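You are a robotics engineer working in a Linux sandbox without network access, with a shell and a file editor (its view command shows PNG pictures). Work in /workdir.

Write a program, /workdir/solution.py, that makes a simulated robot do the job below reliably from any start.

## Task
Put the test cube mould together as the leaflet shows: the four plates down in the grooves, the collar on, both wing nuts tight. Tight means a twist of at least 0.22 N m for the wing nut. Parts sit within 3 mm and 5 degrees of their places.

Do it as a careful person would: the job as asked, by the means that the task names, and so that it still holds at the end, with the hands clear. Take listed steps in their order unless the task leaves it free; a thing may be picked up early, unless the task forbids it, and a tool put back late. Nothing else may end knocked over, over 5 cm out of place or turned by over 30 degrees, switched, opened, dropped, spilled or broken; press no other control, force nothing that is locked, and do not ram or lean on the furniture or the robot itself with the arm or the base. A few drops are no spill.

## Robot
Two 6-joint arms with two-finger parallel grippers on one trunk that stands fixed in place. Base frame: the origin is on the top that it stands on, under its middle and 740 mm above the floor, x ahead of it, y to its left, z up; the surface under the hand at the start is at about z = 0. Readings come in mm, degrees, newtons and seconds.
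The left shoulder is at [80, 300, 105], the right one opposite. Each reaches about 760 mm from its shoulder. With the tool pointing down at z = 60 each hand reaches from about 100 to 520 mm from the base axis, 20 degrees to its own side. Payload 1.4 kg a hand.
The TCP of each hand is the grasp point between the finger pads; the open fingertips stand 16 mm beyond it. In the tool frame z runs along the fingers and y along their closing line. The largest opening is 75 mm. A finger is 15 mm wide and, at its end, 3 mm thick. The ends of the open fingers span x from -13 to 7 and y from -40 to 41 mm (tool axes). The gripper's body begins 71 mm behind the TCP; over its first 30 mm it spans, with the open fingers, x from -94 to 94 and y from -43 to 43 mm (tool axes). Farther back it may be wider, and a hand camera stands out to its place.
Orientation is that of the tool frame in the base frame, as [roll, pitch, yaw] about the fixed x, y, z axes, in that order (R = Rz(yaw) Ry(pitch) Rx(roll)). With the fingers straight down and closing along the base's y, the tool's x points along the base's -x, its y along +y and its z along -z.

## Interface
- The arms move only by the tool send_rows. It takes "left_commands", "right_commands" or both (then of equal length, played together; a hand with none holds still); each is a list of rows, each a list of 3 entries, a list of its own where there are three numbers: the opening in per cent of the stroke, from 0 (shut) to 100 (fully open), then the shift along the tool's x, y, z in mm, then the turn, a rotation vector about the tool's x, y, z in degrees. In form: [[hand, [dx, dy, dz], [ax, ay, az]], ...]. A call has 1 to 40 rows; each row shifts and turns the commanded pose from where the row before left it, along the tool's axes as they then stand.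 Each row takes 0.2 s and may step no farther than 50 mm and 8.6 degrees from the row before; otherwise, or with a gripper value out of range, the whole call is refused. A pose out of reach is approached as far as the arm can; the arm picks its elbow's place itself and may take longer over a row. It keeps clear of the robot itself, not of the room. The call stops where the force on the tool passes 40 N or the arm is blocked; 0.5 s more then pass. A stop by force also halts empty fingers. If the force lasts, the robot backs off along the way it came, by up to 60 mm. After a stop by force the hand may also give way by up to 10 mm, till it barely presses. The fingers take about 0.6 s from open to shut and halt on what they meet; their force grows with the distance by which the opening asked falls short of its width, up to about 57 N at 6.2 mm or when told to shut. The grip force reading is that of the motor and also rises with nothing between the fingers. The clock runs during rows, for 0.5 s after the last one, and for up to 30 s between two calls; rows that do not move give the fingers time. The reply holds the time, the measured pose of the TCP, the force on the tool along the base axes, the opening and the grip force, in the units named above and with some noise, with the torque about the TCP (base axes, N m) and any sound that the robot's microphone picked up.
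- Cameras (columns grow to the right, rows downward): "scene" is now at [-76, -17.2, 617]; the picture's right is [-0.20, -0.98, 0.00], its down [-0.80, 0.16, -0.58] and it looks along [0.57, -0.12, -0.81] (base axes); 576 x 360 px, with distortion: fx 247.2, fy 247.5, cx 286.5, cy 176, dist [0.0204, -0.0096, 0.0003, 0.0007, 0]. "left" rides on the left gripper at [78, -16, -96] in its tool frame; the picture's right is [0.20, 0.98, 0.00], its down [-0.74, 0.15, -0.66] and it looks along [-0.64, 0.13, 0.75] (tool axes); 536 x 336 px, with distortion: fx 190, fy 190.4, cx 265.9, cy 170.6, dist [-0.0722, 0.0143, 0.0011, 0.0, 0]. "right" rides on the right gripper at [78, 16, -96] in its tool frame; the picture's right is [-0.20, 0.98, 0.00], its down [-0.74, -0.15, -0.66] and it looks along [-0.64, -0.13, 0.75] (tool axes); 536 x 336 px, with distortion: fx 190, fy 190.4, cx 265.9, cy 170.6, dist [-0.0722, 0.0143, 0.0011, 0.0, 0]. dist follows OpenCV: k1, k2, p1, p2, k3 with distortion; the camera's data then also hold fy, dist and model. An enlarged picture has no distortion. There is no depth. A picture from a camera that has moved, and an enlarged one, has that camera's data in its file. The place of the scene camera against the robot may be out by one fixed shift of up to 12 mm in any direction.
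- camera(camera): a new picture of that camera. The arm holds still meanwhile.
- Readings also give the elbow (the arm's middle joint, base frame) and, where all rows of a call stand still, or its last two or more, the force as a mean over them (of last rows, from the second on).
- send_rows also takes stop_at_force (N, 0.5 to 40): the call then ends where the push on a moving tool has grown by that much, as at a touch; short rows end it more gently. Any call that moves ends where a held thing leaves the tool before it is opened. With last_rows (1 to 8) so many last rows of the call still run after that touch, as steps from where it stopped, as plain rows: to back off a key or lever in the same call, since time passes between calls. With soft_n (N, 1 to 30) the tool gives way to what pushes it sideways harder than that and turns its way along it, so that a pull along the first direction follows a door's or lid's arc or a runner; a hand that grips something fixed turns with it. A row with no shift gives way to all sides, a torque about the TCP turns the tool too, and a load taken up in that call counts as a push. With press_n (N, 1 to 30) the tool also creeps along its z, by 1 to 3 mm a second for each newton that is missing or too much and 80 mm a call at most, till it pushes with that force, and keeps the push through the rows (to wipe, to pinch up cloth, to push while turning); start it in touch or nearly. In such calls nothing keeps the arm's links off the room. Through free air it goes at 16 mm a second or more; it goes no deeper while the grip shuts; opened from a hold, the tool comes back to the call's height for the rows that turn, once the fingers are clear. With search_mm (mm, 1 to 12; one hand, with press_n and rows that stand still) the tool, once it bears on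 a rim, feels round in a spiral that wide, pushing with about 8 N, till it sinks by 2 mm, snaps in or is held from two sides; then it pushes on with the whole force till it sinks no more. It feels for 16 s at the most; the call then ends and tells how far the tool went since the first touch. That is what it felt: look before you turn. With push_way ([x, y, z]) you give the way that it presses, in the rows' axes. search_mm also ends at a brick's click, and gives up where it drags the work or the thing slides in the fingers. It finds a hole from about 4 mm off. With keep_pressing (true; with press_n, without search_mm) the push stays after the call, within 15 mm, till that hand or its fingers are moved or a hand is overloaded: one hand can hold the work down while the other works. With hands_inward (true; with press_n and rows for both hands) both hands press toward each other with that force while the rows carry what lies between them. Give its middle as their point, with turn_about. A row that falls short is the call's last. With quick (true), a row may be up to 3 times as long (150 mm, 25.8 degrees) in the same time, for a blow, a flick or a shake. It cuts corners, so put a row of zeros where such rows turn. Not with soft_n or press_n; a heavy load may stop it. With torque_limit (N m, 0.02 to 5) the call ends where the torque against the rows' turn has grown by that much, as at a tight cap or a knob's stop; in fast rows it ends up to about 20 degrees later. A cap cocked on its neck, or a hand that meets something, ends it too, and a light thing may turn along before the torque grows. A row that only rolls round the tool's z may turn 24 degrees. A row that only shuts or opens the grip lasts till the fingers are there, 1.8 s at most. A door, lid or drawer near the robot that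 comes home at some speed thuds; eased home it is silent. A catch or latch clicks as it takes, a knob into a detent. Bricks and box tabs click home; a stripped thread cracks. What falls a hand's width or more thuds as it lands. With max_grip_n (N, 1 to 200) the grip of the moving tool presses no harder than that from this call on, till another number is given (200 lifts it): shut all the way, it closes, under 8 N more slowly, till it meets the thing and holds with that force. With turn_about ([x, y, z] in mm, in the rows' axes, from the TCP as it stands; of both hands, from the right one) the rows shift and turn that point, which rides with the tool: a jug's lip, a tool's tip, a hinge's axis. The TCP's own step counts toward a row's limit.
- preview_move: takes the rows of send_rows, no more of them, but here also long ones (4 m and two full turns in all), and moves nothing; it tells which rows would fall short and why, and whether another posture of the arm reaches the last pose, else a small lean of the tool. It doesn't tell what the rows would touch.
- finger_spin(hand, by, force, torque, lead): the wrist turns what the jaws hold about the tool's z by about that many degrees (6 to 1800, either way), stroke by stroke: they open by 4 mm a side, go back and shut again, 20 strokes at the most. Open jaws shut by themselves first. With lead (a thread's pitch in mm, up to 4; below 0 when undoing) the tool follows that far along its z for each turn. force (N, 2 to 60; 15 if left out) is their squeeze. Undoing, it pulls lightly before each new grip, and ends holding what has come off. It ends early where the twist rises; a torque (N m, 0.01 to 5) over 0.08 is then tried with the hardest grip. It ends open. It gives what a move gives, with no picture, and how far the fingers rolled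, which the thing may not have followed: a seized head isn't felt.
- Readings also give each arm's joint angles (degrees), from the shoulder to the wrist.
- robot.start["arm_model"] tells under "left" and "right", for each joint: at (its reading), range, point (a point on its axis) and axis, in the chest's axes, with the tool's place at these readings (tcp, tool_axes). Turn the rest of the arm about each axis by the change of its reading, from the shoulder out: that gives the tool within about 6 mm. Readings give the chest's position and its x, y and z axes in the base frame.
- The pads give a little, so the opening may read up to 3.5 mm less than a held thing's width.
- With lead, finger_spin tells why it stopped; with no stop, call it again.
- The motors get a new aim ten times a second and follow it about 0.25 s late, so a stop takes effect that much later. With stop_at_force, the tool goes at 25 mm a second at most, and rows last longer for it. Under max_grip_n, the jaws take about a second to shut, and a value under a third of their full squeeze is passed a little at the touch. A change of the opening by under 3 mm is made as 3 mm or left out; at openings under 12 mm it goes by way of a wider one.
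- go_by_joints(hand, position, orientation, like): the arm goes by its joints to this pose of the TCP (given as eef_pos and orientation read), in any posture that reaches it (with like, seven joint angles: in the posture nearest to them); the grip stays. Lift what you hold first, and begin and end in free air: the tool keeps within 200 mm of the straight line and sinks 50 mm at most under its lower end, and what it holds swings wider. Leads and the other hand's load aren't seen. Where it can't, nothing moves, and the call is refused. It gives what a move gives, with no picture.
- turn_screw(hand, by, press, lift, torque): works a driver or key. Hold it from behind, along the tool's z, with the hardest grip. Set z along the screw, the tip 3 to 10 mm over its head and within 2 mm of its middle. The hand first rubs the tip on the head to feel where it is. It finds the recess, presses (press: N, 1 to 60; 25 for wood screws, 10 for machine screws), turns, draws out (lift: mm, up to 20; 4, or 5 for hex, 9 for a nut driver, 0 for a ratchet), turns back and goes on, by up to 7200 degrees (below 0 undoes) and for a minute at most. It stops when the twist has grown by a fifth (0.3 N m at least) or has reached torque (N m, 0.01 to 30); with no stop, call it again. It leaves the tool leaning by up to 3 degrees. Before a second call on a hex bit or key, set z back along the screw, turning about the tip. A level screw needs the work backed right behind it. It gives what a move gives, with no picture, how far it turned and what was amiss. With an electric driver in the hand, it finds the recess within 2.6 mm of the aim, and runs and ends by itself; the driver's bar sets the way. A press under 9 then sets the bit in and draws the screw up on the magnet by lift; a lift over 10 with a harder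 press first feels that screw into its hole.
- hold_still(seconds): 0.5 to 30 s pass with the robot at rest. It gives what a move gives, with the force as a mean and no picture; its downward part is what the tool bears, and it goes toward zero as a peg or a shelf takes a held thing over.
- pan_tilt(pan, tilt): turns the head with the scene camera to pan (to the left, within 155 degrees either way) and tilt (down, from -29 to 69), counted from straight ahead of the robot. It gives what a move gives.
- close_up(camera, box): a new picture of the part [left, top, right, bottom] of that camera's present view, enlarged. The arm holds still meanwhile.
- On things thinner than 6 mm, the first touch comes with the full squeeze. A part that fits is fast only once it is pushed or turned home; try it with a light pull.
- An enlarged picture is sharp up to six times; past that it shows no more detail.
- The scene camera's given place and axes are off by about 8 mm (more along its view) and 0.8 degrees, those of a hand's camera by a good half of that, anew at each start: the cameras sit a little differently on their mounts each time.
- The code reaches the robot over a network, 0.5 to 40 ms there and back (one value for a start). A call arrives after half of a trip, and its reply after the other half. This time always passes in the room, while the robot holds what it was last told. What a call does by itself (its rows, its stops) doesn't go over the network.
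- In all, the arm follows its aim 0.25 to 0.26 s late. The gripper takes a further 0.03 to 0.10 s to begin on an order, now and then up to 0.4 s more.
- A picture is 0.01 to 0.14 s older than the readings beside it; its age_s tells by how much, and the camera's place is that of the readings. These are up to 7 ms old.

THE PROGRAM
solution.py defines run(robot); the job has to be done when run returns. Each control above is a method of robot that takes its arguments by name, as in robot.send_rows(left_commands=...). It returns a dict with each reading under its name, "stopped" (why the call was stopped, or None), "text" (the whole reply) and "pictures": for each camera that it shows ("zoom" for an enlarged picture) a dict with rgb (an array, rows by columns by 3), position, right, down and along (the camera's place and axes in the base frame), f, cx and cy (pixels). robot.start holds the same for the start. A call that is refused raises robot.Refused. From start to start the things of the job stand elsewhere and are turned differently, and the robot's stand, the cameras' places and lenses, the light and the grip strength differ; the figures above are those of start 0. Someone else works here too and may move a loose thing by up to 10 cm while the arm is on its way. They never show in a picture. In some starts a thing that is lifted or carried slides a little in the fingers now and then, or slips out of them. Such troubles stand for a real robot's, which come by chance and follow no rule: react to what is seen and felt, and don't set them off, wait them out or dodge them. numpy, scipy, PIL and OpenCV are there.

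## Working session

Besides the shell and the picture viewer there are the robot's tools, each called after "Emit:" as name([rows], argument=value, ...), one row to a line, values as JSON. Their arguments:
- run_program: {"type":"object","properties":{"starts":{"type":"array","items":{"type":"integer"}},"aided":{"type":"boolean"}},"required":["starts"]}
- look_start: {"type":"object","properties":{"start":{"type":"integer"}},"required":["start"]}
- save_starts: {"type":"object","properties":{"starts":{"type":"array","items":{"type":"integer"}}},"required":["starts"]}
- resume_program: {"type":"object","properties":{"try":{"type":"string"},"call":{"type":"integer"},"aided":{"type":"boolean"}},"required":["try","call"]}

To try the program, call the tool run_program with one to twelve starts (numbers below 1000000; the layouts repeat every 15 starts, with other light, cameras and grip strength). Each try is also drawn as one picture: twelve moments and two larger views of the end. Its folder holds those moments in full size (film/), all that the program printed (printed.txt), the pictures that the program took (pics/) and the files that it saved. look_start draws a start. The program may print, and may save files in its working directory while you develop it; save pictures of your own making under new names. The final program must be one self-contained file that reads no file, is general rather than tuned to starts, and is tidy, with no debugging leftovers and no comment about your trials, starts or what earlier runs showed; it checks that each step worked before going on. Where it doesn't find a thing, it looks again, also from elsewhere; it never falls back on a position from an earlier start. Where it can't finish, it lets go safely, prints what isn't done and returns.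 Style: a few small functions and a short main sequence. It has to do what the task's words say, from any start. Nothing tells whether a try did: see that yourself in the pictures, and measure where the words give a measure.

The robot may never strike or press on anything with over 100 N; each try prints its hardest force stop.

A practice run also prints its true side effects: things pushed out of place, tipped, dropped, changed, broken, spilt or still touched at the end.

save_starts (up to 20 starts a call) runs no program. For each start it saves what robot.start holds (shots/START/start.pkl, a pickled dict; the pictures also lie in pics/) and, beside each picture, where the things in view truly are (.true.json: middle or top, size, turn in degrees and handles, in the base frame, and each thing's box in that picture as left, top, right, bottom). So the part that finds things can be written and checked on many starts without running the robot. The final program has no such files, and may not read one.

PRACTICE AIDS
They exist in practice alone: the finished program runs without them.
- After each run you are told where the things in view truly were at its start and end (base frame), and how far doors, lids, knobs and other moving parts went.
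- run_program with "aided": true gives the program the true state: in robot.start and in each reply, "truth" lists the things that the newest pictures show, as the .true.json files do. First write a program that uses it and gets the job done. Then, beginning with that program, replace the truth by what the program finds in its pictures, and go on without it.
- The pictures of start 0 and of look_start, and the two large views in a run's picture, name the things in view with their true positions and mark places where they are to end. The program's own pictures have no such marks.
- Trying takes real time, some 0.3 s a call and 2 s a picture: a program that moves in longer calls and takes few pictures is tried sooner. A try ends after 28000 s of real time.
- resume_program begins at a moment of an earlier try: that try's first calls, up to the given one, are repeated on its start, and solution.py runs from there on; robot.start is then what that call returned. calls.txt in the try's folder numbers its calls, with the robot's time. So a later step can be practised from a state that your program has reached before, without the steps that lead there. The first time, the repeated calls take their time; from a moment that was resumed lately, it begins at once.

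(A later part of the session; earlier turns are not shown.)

```bash
cd /workdir; cat src/p4_things.py src/p5_arm.py
```

```text
# ---------------------------------------------------------------- the things on the bench

TOUCH = np.array([1.5, 0, 12])  # the point between the pads that takes hold
HALF_TURN = turn(z=180)
NUT_SPAN = 39


class Grasp:
    """A hold on a part: the fingers come down the z of a frame and close along its y, leaning about that line.

    T is the tool's pose in the part's frame; seats tells whether the part can be put in its place so.
    """

    def __init__(self, frame, lean, width, room, cost, seats):
        self.T = frame @ turn(y=180 + lean) @ pose(-TOUCH)
        self.width, self.opening, self.cost, self.seats = width, min(width + room, 75), cost + abs(lean) / 30, seats


def grasps(frame, leans, width, room, cost=0., seats=False, offset=lambda lean: shift()):
    """Grasps both ways round; offset moves the frame for each lean."""
    return [Grasp(frame @ way @ offset(lean), lean, width, room, cost, seats) for way in (np.eye(4), HALF_TURN) for lean in leans]


def shallow(lean):
    """Keeps the lowest corner of a leaning finger at the same depth."""
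    return shift(z=abs(lean) / 12)


def between_sides(lean):
    """Keeps the slanting back of a finger off the mould's side."""
    return shift(-(lean + 26) / 6, 0, max(lean, 0) / 5)


LEANS = (0, -13, 13, -26, 26, -39)
WING_TIPS, HUB = shift(z=17) @ turn(z=90), shift(z=9)


def side_grasps():
    """By its faces from the top, and for one that has fallen over, across its height."""
    across = [shift(x, 0, 25) @ turn(x=roll) @ shift(z=1.5) for x in (-22, 22) for roll in (-90, 90)]
    return grasps(shift(z=29), LEANS, 9, 22, 0, True) + [g for T in across for g in grasps(T, (0, -21, 21), 50, 14, 1, offset=shallow)]


def plate_grasps():
    """By its faces from the top, and for one that has fallen, by its faces or edges from all round."""
    found, middle = grasps(shift(z=37), LEANS, 6, 18, 0, True, between_sides), shift(z=25)
    for angle in (-90, 90, 180):
        found += grasps(middle @ turn(y=angle) @ shift(z=13), (0, -26, 26), 6, 16, 1)
    for width, T in ((55, middle @ turn(z=90)), (50, middle @ turn(x=90) @ turn(y=90))):
        for angle in (0, 180):
            found += grasps(T @ turn(y=angle) @ shift(z=15), (0, -26, 26), width, 11, 2)
            found += grasps(T @ turn(y=angle + 90) @ shift(z=2), (0, -21, 21, -42, 42), width, 11, 1, offset=shallow)
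    return found


class Kind:
    """What the parts of one sort have in common.

    count is how many have to be found, depth how far the fingers reach down them, wobble how far
    from level they may seem to rest, rests the poses in which they may be set down, and twin
    the turn about their middle after which they look much the same.
    """

    def __init__(self, name, count, colour, shape, pattern, holds=(), depth=0, wobble=.2, rests=(np.eye(4),), twin=HALF_TURN):
        self.name, self.count, self.colour, self.shape, self.pattern = name, count, colour, shape, pattern
        self.grasps, self.depth, self.wobble, self.rests = holds, depth, wobble, np.array(rests)
        self.length, self.twin = np.ptp(shape.corners[:, 0]), pose(shape.middle) @ twin @ pose(-shape.middle)


def slope(xs, zs):
    return grid(xs, [0], zs) @ np.array([(1, 0, 0), (0, 1, 0), (0, 150 / 265, 1)]) - (0, 96, 0)


def make_kinds():
    base, side, collar, nut = base_shape(), side_shape(), collar_shape(), nut_shape()
    along, across, page = np.linspace(-90, 90, 25), np.linspace(-24, 24, 7), (15, 90, 170, 250)
    return (
        Kind('base', 1, 'dark', base, Pattern.of('any', base, FLOOR, 6, 8)),
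        Kind('side', 2, 'metal', side, Pattern('metal', grid(along, [-1.5, 1.5], [50]), grid(along, [-12, 12], [50]), 3), side_grasps(), 25),
        Kind('rack', 1, 'metal', joined([(RACK_BODY, np.eye(4))] + [(PLATE_SHAPE, T) for T in RACK_SLOTS]), Pattern(
            'brass', grid([-66, -22, 22, 66], across, [36, 52]), np.r_[grid(along, [-50, 50], [44]), grid([-100, 100], across, [44])], 3)),
        Kind('plate', 0, 'brass', PLATE_SHAPE, None, plate_grasps(), 19, .6, twin=turn(y=90)),
        Kind('collar', 1, 'green', collar, Pattern.of('green', collar, 18, 4, 8),
             grasps(shift(z=8), LEANS, 68, 7, 0, True) + [g for y in (-29.5, 29.5) for g in grasps(shift(0, y, 8), LEANS, 9, 22, 2)], 17),
        Kind('nut', 2, 'metal', nut, Pattern.of('metal', nut, 8, 2.5, 5, shift(0, 12, 8) @ turn(x=90)),
             grasps(WING_TIPS, range(-130, 131, 13), NUT_SPAN, 13, 0, True) + grasps(HUB, LEANS, 16, 16, 1, True), 14, 2,
             [turn(x=tilt) for tilt in (0, 16, 28, 28, 90)], turn(y=180)),
        Kind('leaflet', 1, 'paper', LEAFLET_SHAPE, Pattern('paper', slope(np.linspace(-195, 195, 14), page), np.r_[
            slope(np.linspace(-195, 195, 10), (-30, 290)), slope((-235, 235), page)], 10)))


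BASE, SIDE, RACK, PLATE, COLLAR, NUT, LEAFLET = KINDS = make_kinds()


class Thing:
    def __init__(self, kind, T=np.eye(4)):
        self.kind, self.shape, self.T = kind, kind.shape, T
        self.sure, self.evidence = True, 0  # whether it is known which way round it stands, and how surely
        self.tries = Counter()  # how often each arm has set about it with each grasp
        self.place, self.stalls = None, 0  # for a nut on its stud: its pose against the mould, and how often running it stalled

    @property
    def middle(self):
        return apply(self.T, self.shape.middle)

    @property
    def level(self):
        """Its pose without a tilt that is small enough to be an error; for a nut that has rolled a little, with level wings."""
        T, x = levelled(self.T, self.middle), self.T[:3, 0]
        if self.kind is NUT and abs(x[2]) < .5:
            return aligned(self.T, x, x * (1, 1, 0), self.middle)
        return T if norm(rotvec(inv(T) @ self.T)) < 3.5 else self.T

    def adjust(self, step):
        self.T = nudge(self.T, step, self.middle)

    def weariness(self, arm, grasp):
        """What speaks against trying the same on it once more."""
        return self.tries[arm, grasp]**2 + sum(n for (tried, _), n in self.tries.items() if tried is arm)**2 / 3

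    def resting(self, across, yaw):
        """The covariance of its pose where it rests on something."""
        wobble = self.kind.wobble
        return spread_of((across, across, .3 + wobble / 4, wobble, wobble, yaw)) + spread_of((0, 0, 0, 0, 0, 6 * (self.kind is NUT)), self.T)


class Estimate:
    """A Kalman filter over the calibrations of the arms and the poses of the things."""
    UNMODELLED = spread_of((.25, .25, .4, .12, .12, .06))

    def __init__(self):
        self.spread, self.slots, self.postures = np.zeros((0, 0)), {}, {}

    def reset(self, member, spread, against=None):
        """Starts afresh on a member with this covariance, which may be one against another member."""
        if member not in self.slots:
            self.slots[member] = len(self.spread) + np.arange(len(spread))
            self.spread = np.pad(self.spread, (0, len(spread)))
        k = self.slots[member]
        self.spread[k] = self.spread[self.slots[against]] if against else 0
        self.spread[:, k] = self.spread[:, self.slots[against]] if against else 0
        self.spread[np.ix_(k, k)] += spread

    def loosen(self, arm):
        k = self.slots[arm][12:]
        self.spread[k, k] += (3 * arm.LOCAL)**2

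    def fade(self, arm):
        """Forgets the arm's local offsets as far as it has moved since it last looked."""
        q, k = arm.posture(), self.slots[arm][12:]
        kept = np.exp(-np.square((q - self.postures.get(arm, q)) / 45).sum())
        self.postures[arm] = q
        arm.calibration[12:] *= kept
        self.spread[k] *= kept
        self.spread[:, k] *= kept
        self.spread[k, k] += (1 - kept**2) * arm.LOCAL**2

    def expect(self, arm, thing):
        """How the pose in which the arm's camera sees the thing depends on the state, and its covariance."""
        H, eye = np.zeros((6, len(self.spread))), arm.eye()
        H[:, self.slots[thing]] = np.eye(6)
        for k, change in zip(self.slots[arm], .01 * np.eye(len(arm.calibration))):
            H[:, k] = difference(eye, arm.eye(change), thing.middle) / .01
        return H, H @ self.spread @ H.T + self.UNMODELLED

    def absorb(self, arm, thing, fit):
        H, S = self.expect(arm, thing)
        gain = self.spread @ H.T @ inv(S)
        self.spread -= gain @ (S - inv(inv(S) + fit.information)) @ gain.T
        for member, k in self.slots.items():
            member.adjust(gain[k] @ fit.drift)


# ---------------------------------------------------------------- one arm

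def camera_pose(picture):
    return pose(picture['position'], Rotation.from_matrix(np.c_[picture['right'], picture['down'], picture['along']]).as_matrix())


class Arm:
    """An arm with its gripper and camera. Postures and poses are the true ones, unless they are called read."""
    # The calibration: offsets of the six joints, sag of shoulder and elbow, tilt of the camera,
    # height of the stand, and further offsets of the joints that hold only near the present posture.
    LOCAL = np.array([.1, .1, .14, .17, .17, .17])
    UNCERTAINTY = np.r_[[2.5] * 6, .5, .5, .5, .5, .5, 2, LOCAL]
    FRICTION = np.array([.05, .2, .05, .3, .4, .5])  # how far each motor trails its aim
    PLAY = np.array([.16, .07, .03, .07, .12, .07])  # how far each link trails its motor

    def __init__(self, robot, hand):
        self.robot, self.hand, self.calibration, self.angles = robot, hand, np.zeros(18), np.zeros(6)
        self.take(robot.start)
        self.lens = robot.start['pictures'][hand]
        self.mount, self.mount_error = inv(self.read_pose) @ camera_pose(self.lens), np.zeros(3)
        self.aim, self.in_step, self.opening = self.read_pose, False, 75
        self.bias, self.friction, self.way = np.zeros(6), self.FRICTION.copy(), np.zeros(6)
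        self.held = self.grasp = self.hold = None  # the thing in the fingers, how it was taken, and its pose in the tool frame
        self.slipped = None  # the thing that has just left them

    def take(self, reply):
        position, orientation, self.joints, self.width, self.force = (
            reply[f'{self.hand}_{name}'] for name in ('eef_pos', 'orientation', 'joint angles', 'grip_width', 'ft_force'))
        self.read(pose(position, Rotation.from_euler('xyz', orientation, degrees=True).as_matrix()))
        self.stopped = reply.get('stopped')

    def read(self, T):
        """Takes in a read pose of the tool. The links follow the motors only once their play is taken up."""
        self.read_pose, self.motors = T, inverse(self.hand, T)
        self.angles = self.angles.clip(self.motors - self.PLAY, self.motors + self.PLAY)

    def adjust(self, step):
        self.calibration += step

    def offsets(self, q, change=0):
        c = self.calibration + change
        upper, fore = np.sin(np.radians([q[..., 1], q[..., 1] + q[..., 2] - 14]))
        return c[:6] + c[12:] + np.multiply.outer(c[6] * (upper + .7 * fore), np.eye(6)[1]) + np.multiply.outer(c[7] * fore, np.eye(6)[2])

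    def posture(self, change=0):
        return self.angles + self.offsets(self.angles, change)

    def frames(self, q=None, change=0):
        return links(self.hand, self.posture(change) if q is None else q, (self.calibration + change)[11])

    def tool(self, q=None, change=0):
        return self.frames(q, change)[-1]

    def eye(self, change=0, q=None):
        tilt = pose(TOUCH) @ turn(*(self.calibration + change)[8:11]) @ pose(-TOUCH)
        return self.tool(q, change) @ tilt @ pose(self.mount_error) @ self.mount

    def solve(self, T):
        return inverse(self.hand, shift(z=-self.calibration[11]) @ T)

    def slack(self, q):
        """How far the postures are from the nearest joint limit or the stretched elbow; negative beyond."""
        read = q - self.offsets(q)
        return np.nan_to_num(np.minimum(np.minimum(read - LOW, HIGH - read).min(-1), (read[..., 2] - 28) / 3), nan=-99)

    def shapes(self):
        frames = self.frames()
        return [(hand_shape(round(self.width)), frames[6]), (UPPER_ARM, frames[1]), (FOREARM, frames[2])]

    def send(self, aims, rest=2, **options):
        """Sends read poses as rows, then some rows of rest. Tells whether they all ran."""
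        rows, last = [], self.aim
        for aim in list(aims) + list(aims[-1:] or [last]) * rest:
            move = difference(aim, last, last[:3, 3])
            shares = np.linspace(0, 1, int(max(norm(move[:3]) / 48, norm(move[3:]) / 8.4)) + 2)[1:]
            for via in [nudge(last, share * move, last[:3, 3]) for share in shares]:
                step, last = inv(last) @ via, via
                rows.append((via, [self.opening / .75, step[:3, 3].tolist(), rotvec(step).tolist()]))
        for k in range(0, len(rows), 40):
            vias, commands = zip(*rows[k:k + 40])
            reply = self.robot.send_rows(**{self.hand + '_commands': list(commands)}, **options)
            self.take(reply)
            fell_short = 'out of reach' in reply['text']
            self.aim = self.read_pose if self.stopped or fell_short else vias[-1]
            self.in_step &= not fell_short
            if self.held and (self.width < self.grasp.width / 2 or 'left the tool' in str(self.stopped)):
                self.slipped, self.held = self.held, None
                raise Trouble(f'the {self.slipped.kind.name} slipped out of the fingers')
            if fell_short and len(aims):
                raise Trouble(f'the {self.hand} arm fell short of its aim')
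            if self.stopped:
                return False
        return True

    def get_in_step(self):
        """Makes the commanded pose, which the rows count from, a known one."""
        T = self.read_pose
        position, orientation = T[:3, 3].tolist(), Rotation.from_matrix(T[:3, :3]).as_euler('xyz', degrees=True).tolist()
        with suppress(self.robot.Refused):  # as it is close to the robot's body; it is tried again before the next swing
            self.take(self.robot.go_by_joints(hand=self.hand, position=position, orientation=orientation, like=self.joints))
            self.aim, self.bias, self.in_step = T, np.zeros(6), True

    def follow(self, postures, **options):
        """Goes through the postures, leading each joint by its friction and play."""
        last, aims = self.posture(), []
        for q in postures:
            moves = np.abs(q - last) > .03 + .25 * self.FRICTION
            way = np.where(moves, np.sign(q - last), self.way)
            self.angles = np.where(way == self.way, self.angles, last - self.offsets(last))
            self.way, last = way, np.where(moves, q, last)
            aim = q - self.offsets(q) + self.bias + way * (self.friction + self.PLAY)
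            aims.append(forward(self.hand, np.clip(aim, LOW + .2, HIGH - .2)))
        return self.send(aims, **options)

    def learn_lead(self, start, goal):
        """Takes what a move through free air fell short into the lead of the joints."""
        miss, aim = np.clip(goal - self.posture(), -2, 2), inverse(self.hand, self.aim)
        miss[np.where(miss > 0, HIGH - aim, aim - LOW) < .3] = 0
        self.bias += miss * np.where(np.abs(miss) > .5, .8, .5)
        self.in_step &= np.abs(self.bias).max() < 3
        if np.abs(goal - start).max() < 5:
            self.friction = np.clip(self.friction + .2 * miss.clip(-.4, .4) * self.way, 0, 1)

    def swing(self, corners):
        """Goes by straight joint moves from posture to posture."""
        if not self.in_step:
            self.get_in_step()
        start, postures = self.posture(), []
        for a, b in zip([start] + corners, corners):
            T = forward(self.hand, np.linspace(a, b, 11))
            count = max(norm(np.diff(T[:, :3, 3], axis=0), axis=1).sum() / 30, np.abs(b - a).sum() / 6)
            postures += list(np.linspace(a, b, int(count) + 2)[1:]) + [b]
        if not self.follow(postures):
            raise Trouble(f'the {self.hand} arm was stopped on its way')
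        self.learn_lead(start, corners[-1])
        self.angles = (self.angles + self.motors) / 2  # the links run on a little

    def line(self, T, step=6, **options):
        """Moves the tool straight to a pose, by so many mm or degrees a row. Tells whether it got there unstopped."""
        start = self.tool()
        touch = apply(start, TOUCH)
        move = difference(T, start, touch)
        shares = np.linspace(0, 1, int(max(norm(move[:3]), norm(move[3:])) / step) + 2)[1:]
        postures = self.solve(np.array([nudge(start, share * move, touch) for share in shares]))
        if self.slack(postures[-1]) < -1 or np.isnan(postures).any():
            raise Trouble(f'the {self.hand} arm cannot reach that far')
        return self.follow(postures, **options)

    def withdraw(self, T):
        """Moves the tool toward a pose, as nearly as the joints allow."""
        start = self.tool()
        postures = self.solve(np.array([pose(share * (T - start)[:3, 3]) @ start for share in np.linspace(0, 1, 7)]))
        self.follow(postures[~np.isnan(postures).any(1)])

    def miss(self, T):
        return difference(T, self.tool(), apply(T, TOUCH))

    def settle(self, T, within=.6, tries=5):
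        """Brings the tool exactly to a pose in free air."""
        for _ in range(tries):
            start, miss = self.posture(), self.miss(T)
            if norm(miss[:3]) < within and norm(miss[3:]) < within / 2:
                break
            if not self.line(T, stop_at_force=25) if norm(miss[:3]) > 8 else not self.line(T):
                raise Trouble(f'the {self.hand} hand met something')
            self.learn_lead(start, self.solve(T))

    def grip(self, opening):
        self.opening = opening
        self.send([], 3)

    def picture(self, points=None, margin=0):
        """A picture of the points with a margin in mm around them, or of all that the camera sees."""
        size = np.array(self.lens['rgb'].shape[1::-1])
        box = np.r_[0, 0, size]
        if points is not None:
            X = apply(inv(self.eye()), points)
            rays = X[:, :2] / np.maximum(X[:, 2:], 1)
            squared = np.minimum((rays**2).sum(1, keepdims=True), 3)
            k1, k2 = self.lens['dist'][:2]
            pixels = rays * (1 + k1 * squared + k2 * squared**2) * self.lens['f'] + (self.lens['cx'], self.lens['cy'])
            pixels, per_mm = pixels.clip(0, size), self.lens['f'] / max(X[:, 2].mean(), 50)
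            half = (np.ptp(pixels, axis=0) / 2 + margin * per_mm) / size
            half = np.clip(max(*half, per_mm / 6), 1 / 12, .5) * size
            centre = np.clip((pixels.min(0) + pixels.max(0)) / 2, half, size - half)
            box = np.r_[centre - half, centre + half]
        return self.robot.close_up(camera=self.hand, box=[int(round(b)) for b in box])['pictures']['zoom']

    def view(self, own, points=None, margin=0):
        picture = self.picture(points, margin)
        self.read(camera_pose(picture) @ inv(self.mount))
        return View(picture, self.eye(), own)

    def find_fingers(self):
        """Measures where the camera sits against the open fingers."""
        jaws = Shape([s for k, s in enumerate(finger_solids(self.width)) if k % 3 < 2], spacing=1)
        view = View(self.picture(apply(self.tool(), jaws.corners[jaws.corners[:, 2] > -20]), 8), self.mount)
        fit = best_fit(view, jaws, [], [np.eye(4)], spread_of((6, 6, 6, .2, .2, .2)))
        if fit.score > .2:
            self.mount_error = -fit.drift[:3]
        return fit.score > .2
```

```bash
cd /workdir; cat src/p6_space.py src/p7_bench.py
```

```text
# ---------------------------------------------------------------- keeping clear

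def box(low, high, T=np.eye(4), radius=0):
    """An obstacle: the pose that leads into its frame, its half sizes, and the radius by which it is rounded."""
    low, high = np.array(low, float), np.array(high, float)
    return np.float32(inv(T @ pose((low + high) / 2))), np.float32((high - low) / 2), radius


def boxes_of(shape, T):
    return [box(s.min((0, 1)), s.max((0, 1)), T) for s in shape.solids]


def post(height, radius, T=np.eye(4)):
    return box((0, 0, 0), (0, 0, height), T, radius)


def arm_boxes(arm):
    frames = arm.frames()
    hand = boxes_of(hand_shape(round(arm.width)), frames[6]) + [box(b[:3], b[:3], frames[6], b[3]) for b in hand_balls(arm.hand, 0)[:5]]
    return hand + [post(264, 62, frames[1]), box((0, 0, 10), (245, 0, 60), frames[2], 45), box((0, 0, -74), (45, 0, 0), frames[3], 40)]


def leaflet_boxes(T):
    """Its sloping front, its inside, and the wall behind it."""
    return [box((-210, 0, 0), (210, 30, 305), T @ shift(y=-96) @ turn(x=-29.5), 8), box((-210, 0, 0), (210, 96, 170), T, 8),
            box((-2000, 100, -100), (2000, 900, 1500), T)]


PEDESTALS = {hand: post(105, 56, shift(60, 300 * side)) for hand, side in MIRROR.items()}
FEET = [box((20, y - 105, 0), (100, y + 105, 6)) for y in (-300, 300)]
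MAST = [post(25, 55), post(640, 32, turn(y=-10)), box((-130, -20, 590), (-60, 20, 640), radius=50)]
OTHER = dict(zip(MIRROR, reversed(MIRROR)))


def balls(points, radius):
    return np.c_[points, np.full(len(points), radius)]


ARM_BALLS = {1: balls(grid([0], [0], [90, 150, 210, 264]), 50), 2: balls(grid([40, 95, 150, 200, 245], [0], [50]), 45),
             3: balls([(0, 0, -40), (45, 0, -74)], 38)}


@lru_cache(None)
def hand_balls(hand, opening):
    """Balls (x, y, z, radius) in the tool frame that stand for the gripper and its camera."""
    parts = [balls([(85, -16 * MIRROR[hand], -105)], 31), balls([(45, 0, -130), (0, 0, -135)], 24),
             balls(grid([-44], [0], [-130, -170]), 38), balls(grid([-66, -22], [-22, 22], [-98]), 28)]
    for z, back, out, radius in ((14.5, -5, 1.5, 1.6), (7, -12, 2.4, 2.2), (-2, -20, 3.3, 2.9), (-12, -29, 4.3, 3.6),
                                 (-23, -39, 7, 5.5), (-36, -54, 10, 7.5), (-58, -94, 14, 11)):
        parts.append(balls(grid(np.linspace(back + radius, 7 - radius, 3 + (z < 0)), np.array([-1, 1]) * (opening / 2 + out), [z]), radius))
    return np.concatenate(parts)


def held_balls(shape, hold):
    cells = np.unique(np.round(shape.points / 10), axis=0, return_index=True)[1]
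    return balls(apply(hold, shape.points[cells]), 2)


def distances(points, obstacles):
    """How far each point is from each obstacle, with the obstacles along the last axis."""
    into, half, radius = (np.float32(column) for column in zip(*obstacles))
    x, y, z = (np.abs(points @ into[:, k, :3].T + into[:, k, 3]) - half[:, k] for k in range(3))
    outside = np.sqrt(np.maximum(x, 0)**2 + np.maximum(y, 0)**2 + np.maximum(z, 0)**2)
    return outside + np.minimum(np.maximum(np.maximum(x, y), z), 0) - radius


def distance(points, *obstacles):
    return distances(points, obstacles).min(-1)


def clearances(arm, q, tool_balls, obstacles, body=(), enough=30):
    """For each posture: how far the fingers keep from the bench, the arm from that and the obstacles, and the arm from the robot's body."""
    frames, count = arm.frames(q), len(tool_balls)
    groups = [(frames[6], tool_balls)] + [(frames[j], b) for j, b in ARM_BALLS.items()]
    points, radii = np.float32(np.concatenate([apply(T, b[:, :3]) for T, b in groups], 1)), np.concatenate([b[:, 3] for _, b in groups])
    hand, centres = points[:, :count], points[:, :count].mean(1, keepdims=True)
    sizes = (norm(hand - centres, axis=2) + radii[:count]).max(1, keepdims=True)

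    def from_all(boxes, hand_only=()):
        gaps, boxes = (distance(points[:, count:], *boxes) - radii[count:]).min(1, initial=enough), boxes + list(hand_only)
        near = distances(centres[:, 0], boxes) < sizes + enough
        for k in np.flatnonzero(near.any(0)):
            gaps[near[:, k]] = np.minimum(gaps[near[:, k]], (distance(hand[near[:, k]], boxes[k]) - radii[:count]).min(1))
        return gaps

    upper_arm = (distance(apply(inv(frames[1]), hand), post(264, 48)) - radii[:count]).min(1)
    own = np.minimum(from_all(MAST + [PEDESTALS[OTHER[arm.hand]], *body], [PEDESTALS[arm.hand]]), upper_arm)
    heights = points[..., 2] - radii
    return heights[:, radii < 12].min(1), np.minimum(from_all(obstacles + FEET), heights[:, radii >= 12].min(1)), own


def raised(arm, T, height):
    """The posture with the tool higher up than T, leaning outward no more than it has to; None if there is none."""
    T = shift(z=height) @ T
    outward = np.arctan2(T[1, 3] - 300 * MIRROR[arm.hand], T[0, 3] - 60)
    leans = [np.r_[0, 0, 0, np.sin(outward) * a, -np.cos(outward) * a, 0] for a in range(0, 70, 3)]
    postures = arm.solve(np.array([nudge(T, lean, T[:3, 3]) for lean in leans]))
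    good = np.flatnonzero(arm.slack(postures) > 1.5)
    return postures[good[0]] if len(good) else None


def route(arm, goal, gaps, chance):
    """Postures that lead the arm to the goal by straight joint moves; gaps gives the clearance of postures.

    The way keeps as wide a margin as it can, but for its ends, from which it draws away, and for going straight up or down there.
    """
    ends = np.array([arm.posture(), goal])
    lifts = [(q, end) for end in (0, 1) for height in (0, 15, 35, 60, 100, 150, 220)
             for q in [raised(arm, arm.tool(ends[end]), height) if height else ends[end]] if q is not None]
    around, columns = (np.array(column) for column in zip(*lifts))
    tips, at_ends = arm.tool(ends)[:, :3, 3], gaps(ends)
    last = list(columns).index(1)

    def free(q, rate):
        away = norm(arm.tool(q)[:, None, :3, 3] - tips, axis=2)
        return gaps(q) >= np.minimum((at_ends - 2.5 + rate * away).min(1), margin)

    for count, rate, margin in ((0, .3, 28), (150, .3, 28), (150, .1, 28), (300, .1, 20), (500, .03, 14), (800, .03, 9)):
        a, b = around[chance.integers(len(around), size=(2, count))]
        extra = a + (b - a) * chance.random((count, 1)) + chance.normal(size=(count, 6)) * chance.uniform(3, 40, (count, 1))
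        extra = extra[arm.slack(extra) > 1]
        nodes = np.concatenate([around, extra[free(extra, rate)] if len(extra) else extra])
        lengths = norm((nodes[:, None] - nodes) * (7, 7, 6, 4, 3, 2), axis=2) + 40
        checked = set()
        for _ in range(400):
            total, before = dijkstra(lengths, indices=last, return_predecessors=True)
            if total[0] > 1e8:
                break
            path = [0]
            while path[-1] != last:
                path.append(before[path[-1]])
            for i, j in zip(path, path[1:]):
                upright = max(i, j) < len(around) and columns[i] == columns[j]
                if (i, j) not in checked and not free(np.linspace(nodes[i], nodes[j], int(lengths[i, j] / 8)), 0 if upright else rate).all():
                    lengths[i, j] = lengths[j, i] = 1e9
                    break
                checked.add((i, j))
            else:
                return list(nodes[path[1:]])
    raise Trouble(f'the {arm.hand} arm finds no free way')


# ---------------------------------------------------------------- the bench: looking and getting about

def lookout(swing, way=1):
    """A high posture in which the hand camera looks straight down."""
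    return np.array([swing, -15, 85, 80, 90 - 33 * way, 103 * way], float)


PARKED = lookout(-35)
LOOKOUTS = [lookout(-27), lookout(35), lookout(27, -1), lookout(-85), lookout(-30, -1), lookout(80, -1), lookout(-140), lookout(-90, -1)]


def notches(view, T, others):
    """How much more the top of a side looks notched toward its +y than toward its -y."""
    points = apply(T, [(x + dx, y, 49.8) for x in GROOVES for y in (3, -3) for dx in (-7, 0, 7)])
    pixels = view.project(points)
    shows = (view.frames(pixels) & unhidden(points, view.T[:3, 3], view.own + others)).reshape(4, 6).all(1)
    tones = view.sample(view.tone, pixels[None]).reshape(4, 2, 3, 3)
    contrast = norm(tones[:, :, 1] - tones[:, :, ::2].mean(2), axis=2)
    return (contrast[:, 0] - contrast[:, 1]).clip(-.4, .4)[shows].sum()


def same_way(T, before):
    """The pose of a thing whose ends look alike, turned round if that is more as it was before."""
    return T if T[:2, 0] @ before[:2, 0] > 0 else T @ HALF_TURN


class Bench:
    """The arms, the things whose places are known, and those that are still to be found."""

    def __init__(self, robot):
        self.robot, self.arms = robot, [Arm(robot, hand) for hand in MIRROR]
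        self.things, self.lost = [], [Thing(kind) for kind in KINDS for _ in range(kind.count)]
        self.mould, self.estimate, self.wood = self.lost[0], Estimate(), {}
        self.chance, self.ground = np.random.default_rng(0), None
        self.built = [('metal', POSTS, np.eye(4))]  # the colour, shape and seat of all that stands on the base
        for arm in self.arms:
            self.estimate.reset(arm, np.diag(arm.UNCERTAINTY**2))

    def all(self, kind):
        return [thing for thing in self.things if thing.kind is kind]

    def other(self, arm):
        return self.arms[arm is self.arms[0]]

    def add(self, thing, spread, against=None):
        self.drop(thing)
        self.things.append(thing)
        self.estimate.reset(thing, spread, against)

    def drop(self, thing):
        self.things, self.lost = ([t for t in group if t is not thing] for group in (self.things, self.lost))

    def lose(self, thing):
        self.drop(thing)
        self.lost.append(thing)
        thing.place = None

    def build_in(self, thing, seat):
        """Counts a part as belonging to the mould from now on."""
        self.drop(thing)
        self.built.append((thing.kind.colour, thing.shape, seat))
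        self.mould.shape = joined([(self.mould.shape, np.eye(4)), (thing.shape, seat)])

    def obstacles(self, *without):
        things = [thing for thing in self.things if thing not in without]
        return [b for t in things for b in (leaflet_boxes(t.T) if t.kind is LEAFLET else boxes_of(t.shape, t.T))]

    def gaps(self, arm):
        """A function that gives the clearance of the arm and of what it holds, for postures."""
        obstacles, body = self.obstacles(), arm_boxes(self.other(arm))
        tool_balls = hand_balls(arm.hand, round(arm.width))
        if arm.held:
            tool_balls = np.r_[tool_balls, held_balls(arm.held.shape, arm.hold)]

        def gaps(q):
            found = np.min(clearances(arm, q, tool_balls, obstacles, body), 0)
            if arm.held and arm.held.kind is NUT:  # it is not carried over the open mould
                return np.minimum(found, distance(apply(arm.tool(q), [TOUCH])[:, 0], box((-82, -25, 0), (82, 25, 2000), self.mould.T)))
            return found

        return gaps

    def travel(self, arm, goal):
        arm.swing(route(arm, goal, self.gaps(arm), self.chance))

    def park(self, arm):
        if np.abs(arm.posture() - PARKED).max() > 12:
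            self.travel(arm, PARKED)

    def view(self, arm, points=None, margin=0):
        self.estimate.fade(arm)
        return arm.view(arm.shapes() + self.other(arm).shapes() + [(TRUNK, np.eye(4))], points, margin)

    def coloured(self, *colours):
        """The (shape, pose) pairs of the known things and of the mould's parts that have one of these colours."""
        parts = [(t.kind.colour, t.shape, t.T) for t in self.things] + [(c, shape, self.mould.T @ seat) for c, shape, seat in self.built]
        return [(shape, T) for colour, shape, T in parts if colour in colours]

    def cover(self, arm, but):
        """What may hide a thing, other than the robot."""
        held = [(arm.held.shape, arm.tool() @ arm.hold)] if arm.held and arm.held is not but else []
        return held + [(thing.shape, thing.T) for thing in self.things if thing is not but]

    def match(self, arm, thing, view, hints=(), least=.3):
        """The fit of a thing in the view; None if it is not there."""
        guesses = [thing.T] + [thing.T @ thing.kind.twin] * (not thing.sure)
        fit = best_fit(view, thing.shape, self.cover(arm, thing), guesses, self.estimate.expect(arm, thing)[1], hints)
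        return fit if fit.score > least and fit.surprise < 45 else None

    def learn(self, arm, thing, view, fit):
        thing.T, thing.sure = fit.guess, True
        self.estimate.absorb(arm, thing, fit)
        if thing.kind is SIDE:
            thing.evidence += notches(view, fit.T, self.cover(arm, thing))
            if thing.evidence < 0:
                thing.T, thing.evidence = thing.T @ HALF_TURN, -thing.evidence

    def look(self, arm, thing, hint=None, least=.3):
        """Measures a thing in a close-up. Tells whether it is there."""
        margin = 8 + 3 * np.sqrt(np.diag(self.estimate.expect(arm, thing)[1])[:3].max())
        view = self.view(arm, apply(thing.T if hint is None else hint, thing.shape.points), min(margin, 25))
        fit = self.match(arm, thing, view, [] if hint is None else [hint], least)
        if fit:
            self.learn(arm, thing, view, fit)
        return bool(fit)

    def check(self, arm, thing):
        """Measures a thing anew, and gives up the move if it is not as it was."""
        before = thing.T
        if not self.look(arm, thing):
            self.estimate.reset(thing, thing.resting(6, 4 + 6 * thing.kind.wobble), thing)
            self.estimate.loosen(arm)
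            if not self.look(arm, thing, least=.5):
                self.lose(thing)
                raise Trouble(f'the {thing.kind.name} is not where it was')
        if norm(rotvec(inv(before) @ thing.T)) > 60:
            raise Trouble(f'the {thing.kind.name} stands another way round')

    @staticmethod
    def in_sight(view, shape, T, others=()):
        """The share of a shape's edges that lie in the picture and that neither the robot nor the others hide."""
        facing = shape.visible(apply(inv(T), view.T[:3, 3]))
        return len(seen_edges(view, shape, T, list(others))) / max(len(facing), 1)

    def colours(self, arm, view):
        tone = wood_tone(view)
        self.wood[arm] = self.wood.get(arm, (5, .5, .1)) if tone is None else tone
        return colours(view, self.wood[arm])

    def candidates(self, arm, view, kind, centre, reach):
        """The poses in which the colours of the view suggest a thing of this kind, the likeliest first."""
        found = kind.pattern.spot(view, self.colours(arm, view)[kind.pattern.colour], centre, reach)
        return [T for _, T in sorted(found, key=lambda f: -f[0]) if self.in_sight(view, kind.shape, T) > .35]

    def is_taken(self, arm, kind, T):
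        """Whether a thing at this pose would be one that is known already, or out of all reach."""
        at = apply(T, kind.shape.middle)
        for thing in self.things:
            leeway = 2 * np.sqrt(np.diag(self.estimate.expect(arm, thing)[1])[:2].max())
            if thing.kind is kind and norm(at - thing.middle) < 25 + leeway:
                return True
            if distance(at, *boxes_of(thing.shape, thing.T)) < 3:
                return True
        return norm((at[0] - 60, abs(at[1]) - 300)) > (900 if kind is LEAFLET else 700)

    def examine(self, arm, thing, T):
        """Takes a close look whether a lost thing is at about this pose, and if so counts it among the known ones."""
        before, thing.sure, thing.evidence = thing.T, thing is self.mould, 0
        thing.T = same_way(T, before) if thing.sure else T
        self.estimate.reset(thing, thing.resting(12, 4 + 3 * thing.kind.wobble))
        view = self.view(arm, apply(T, thing.shape.corners), 25)
        fit = self.match(arm, thing, view, least=.72 if thing.kind is LEAFLET else .5)
        if not fit or self.is_taken(arm, thing.kind, fit.T) or self.in_sight(view, thing.shape, fit.T, self.cover(arm, thing)) < .35:
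            thing.T = before
            return
        self.add(thing, thing.resting(60, 30))
        self.learn(arm, thing, view, fit)

    def scan(self, arm):
        """Looks from where the arm stands at the big things that are known, then for those that are lost."""
        view = self.view(arm)
        for thing in self.all(BASE) + self.all(COLLAR):
            if self.in_sight(view, thing.shape, thing.T) > .5:
                for T in self.candidates(arm, view, thing.kind, thing.middle, 100)[:1]:
                    self.look(arm, thing, same_way(T, thing.T), .5)
        for kind in (BASE, COLLAR, RACK, SIDE, NUT, LEAFLET):
            if any(thing.kind is kind for thing in self.lost):
                spots = [T for T in self.candidates(arm, view, kind, view.T[:3, 3], 620) if not self.is_taken(arm, kind, T)]
                for T in spots[:4]:
                    wanted = [thing for thing in self.lost if thing.kind is kind]
                    if wanted and not self.is_taken(arm, kind, T):
                        self.examine(arm, wanted[0], T)

    def survey(self):
        """Gets the arms ready and scans from one lookout after the other till all the things are found."""
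        for arm in self.arms:
            arm.swing([np.r_[arm.posture()[0], PARKED[1:4], arm.posture()[4:]], LOOKOUTS[0]])
            if not any(arm.find_fingers() for _ in range(3)):
                raise Trouble(f'the {arm.hand} camera does not make out its fingers')
            arm.grip(0)
        for count, (arm, q) in enumerate((arm, q + turned * np.eye(6)[0]) for turned in (0, 20) for q in LOOKOUTS for arm in self.arms):
            if (self.lost or count < 4) and self.visit(arm, q):
                self.scan(arm)
        self.lost = [thing for thing in self.lost if thing.kind is not LEAFLET]
        if self.lost:
            raise Trouble('not found: ' + ', '.join(thing.kind.name for thing in self.lost))
        rack, = self.all(RACK)
        rack.shape = RACK_BODY
        for plate in (Thing(PLATE, rack.T @ slot) for slot in RACK_SLOTS):
            self.add(plate, plate.resting(3, 2))
        self.ground = Delaunay([(60, -300), (60, 300)] + [thing.middle[:2] for thing in self.things])

    def is_open(self, arm, postures):
        return np.min(clearances(arm, postures, hand_balls(arm.hand, 0), self.obstacles(), enough=60), 0) > 40

    def visit(self, arm, q):
        """Takes the arm to a lookout, unless that is too near to something."""
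        if not self.is_open(arm, q[None])[0]:
            return False
        self.park(self.other(arm))
        self.travel(arm, q)
        return True


# ---------------------------------------------------------------- finding a part that has fallen or been moved

def face(bench, points, away, before):
    """Takes an arm to where its camera has a good view of the points, from another side than before. Gives the arm, or None."""
    centre, options = points.mean(0), []
    for arm in bench.arms:
        postures = bench.chance.uniform(LOW + 7, HIGH - 7, (40000, 6))
        postures[:, 0] = np.degrees(np.arctan2(300 - centre[1] * MIRROR[arm.hand], centre[0] - 60)) + postures[:, 0] / 3
        eyes = arm.eye(q=postures)
        X, ways = apply(inv(eyes), [centre])[:, 0], unit(eyes[:, :3, 3] - centre)
        good = (np.abs(X - X[:, 2:] * (0, -.4, 0) - (0, 0, away)) < away * np.array((.6, .2, .3))).all(1) & (ways[:, 2] > .7)
        good = np.flatnonzero(good & (arm.slack(postures) > 3))[:200]
        for k in good[bench.is_open(arm, postures[good])] if len(good) else ():
            shows = unhidden(points, eyes[k, :3, 3], bench.cover(arm, None) + [(hand_shape(round(arm.width)), arm.tool(postures[k]))]).mean()
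            fresh = min([.5] + [norm(ways[k] - way) for way in before])
            effort = norm(postures[k] - arm.posture()) / 600 + bool(arm.held)
            options.append((2 * shows + 3 * fresh + ways[k, 2] * (1 if before else 3) - effort, arm, postures[k], ways[k]))
    if options:
        _, arm, q, way = max(options, key=lambda option: option[0])
        before.append(way)
        bench.visit(arm, q)
        return arm


def landmark(bench, point):
    """The mould or the rack, whichever is nearer."""
    return min(bench.all(BASE) + bench.all(RACK), key=lambda thing: norm(thing.middle - point))


def anchored_view(bench, arm, anchor, points=None):
    """A view whose pose has just been put right by a look at a known thing, if that is in sight."""
    if bench.in_sight(bench.view(arm), anchor.shape, anchor.T) > .6:
        bench.estimate.loosen(arm)
        bench.look(arm, anchor, least=.45)
    return bench.view(arm, points)


def likeness(bench, arm, view, kind):
    """How much each pixel looks like a lost part of this kind, from -1 to 1, and where a known thing would look so too."""
    like = 2 * bench.colours(arm, view)[kind.colour] - 1
    taken, dark = view.blind | view.cover(bench.coloured(kind.colour, 'paper'), 3), view.cover([(BASE.shape, bench.mould.T)], 2)
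    if kind.colour == 'metal' and (dark & ~taken).any():
        brighter = view.tone[..., 0] - np.percentile(view.tone[dark & ~taken, 0], 35)
        like = np.where(dark, np.minimum(like, (4 * brighter - 1.2).clip(-.3, 1)), like)
    return np.float32(like), taken


def traces(bench, arm, kind, anchor):
    """For each patch in the arm's view that could be a lost part: the points at different heights that it may show."""
    view = anchored_view(bench, arm, anchor)
    like, taken = likeness(bench, arm, view, kind)
    mask = cv2.morphologyEx(np.uint8((like > 0) & ~taken), cv2.MORPH_CLOSE, np.ones((3, 3)))
    count, _, stats, centres = cv2.connectedComponentsWithStats(mask)
    rays = [view.beneath(centre, np.array((12, 5, 12, 25, 45, 65, 88))) for centre in centres[1:]]
    return [ray for ray, area in zip(rays, stats[1:, 4]) if 1.5 < area * (norm(ray[0] - view.T[:3, 3]) / view.f)**2 / kind.length < 150]


def inspect(bench, thing, centres):
    """Looks from three sides whether a lost part lies at one of the centres, and if so counts it among the known things."""
    radius, testimonies, before, anchor = .55 * thing.kind.length + 10, [], [], landmark(bench, centres[0])
    for _ in range(3):
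        arm = face(bench, centres[0] + level(arc(0, 0, radius / 2), 0), 190 + radius, before)
        if not arm:
            return
        view = anchored_view(bench, arm, anchor, (centres[:, None] + level(arc(0, 0, radius + 10), 0)).reshape(-1, 3))
        testimonies.append((Testimony(view, *likeness(bench, arm, view, thing.kind), bench.cover(arm, thing)), inv(anchor.T) @ view.T))
    for testimony, against in testimonies:
        testimony.view.T = anchor.T @ against
    merit, fit = Inquest([testimony for testimony, _ in testimonies], thing.shape, bench.cover(arm, thing), centres).verdict(thing.kind.twin)
    if merit > .3:
        thing.T, thing.sure, thing.evidence = fit.T, thing.kind is not PLATE, 0
        bench.add(thing, spread_of((1.5, 1.5, 1, 1, 1, 2)) * (1 + thing.kind.wobble) / fit.score, anchor)


def hunt(bench, thing):
    """Looks for a lost thing, first around where it was and then from the nearest lookouts."""
    place, before, tried = thing.middle * (1, 1, 0), [], []
    lookouts = sorted(((arm, q + bench.chance.uniform(-6, 6) * np.eye(6)[0]) for arm in bench.arms for q in LOOKOUTS),
                      key=lambda stop: norm(apply(stop[0].eye(q=stop[1]), (0, -60, 450))[:2] - place[:2]))
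    for k in range(9):
        arm = face(bench, place + level(arc(0, 0, 60), 20), 300, before) if k < 3 else bench.visit(*lookouts[k - 3]) and lookouts[k - 3][0]
        if arm and thing is bench.mould:
            bench.scan(arm)
        elif arm:
            found = [centres for centres in traces(bench, arm, thing.kind, landmark(bench, place)) if norm(centres[0] - place) < 170 + 40 * k]
            found = [centres for centres in found if sum(norm(centres[0] - at) < 25 for at in tried) <= k // 3]
            for centres in sorted(found, key=lambda centres: norm(centres[0] - place))[:2]:
                if thing in bench.lost:
                    tried.append(centres[0])
                    inspect(bench, thing, centres)
        if thing not in bench.lost:
            return
    raise Trouble(f'the {thing.kind.name} is not found')
```

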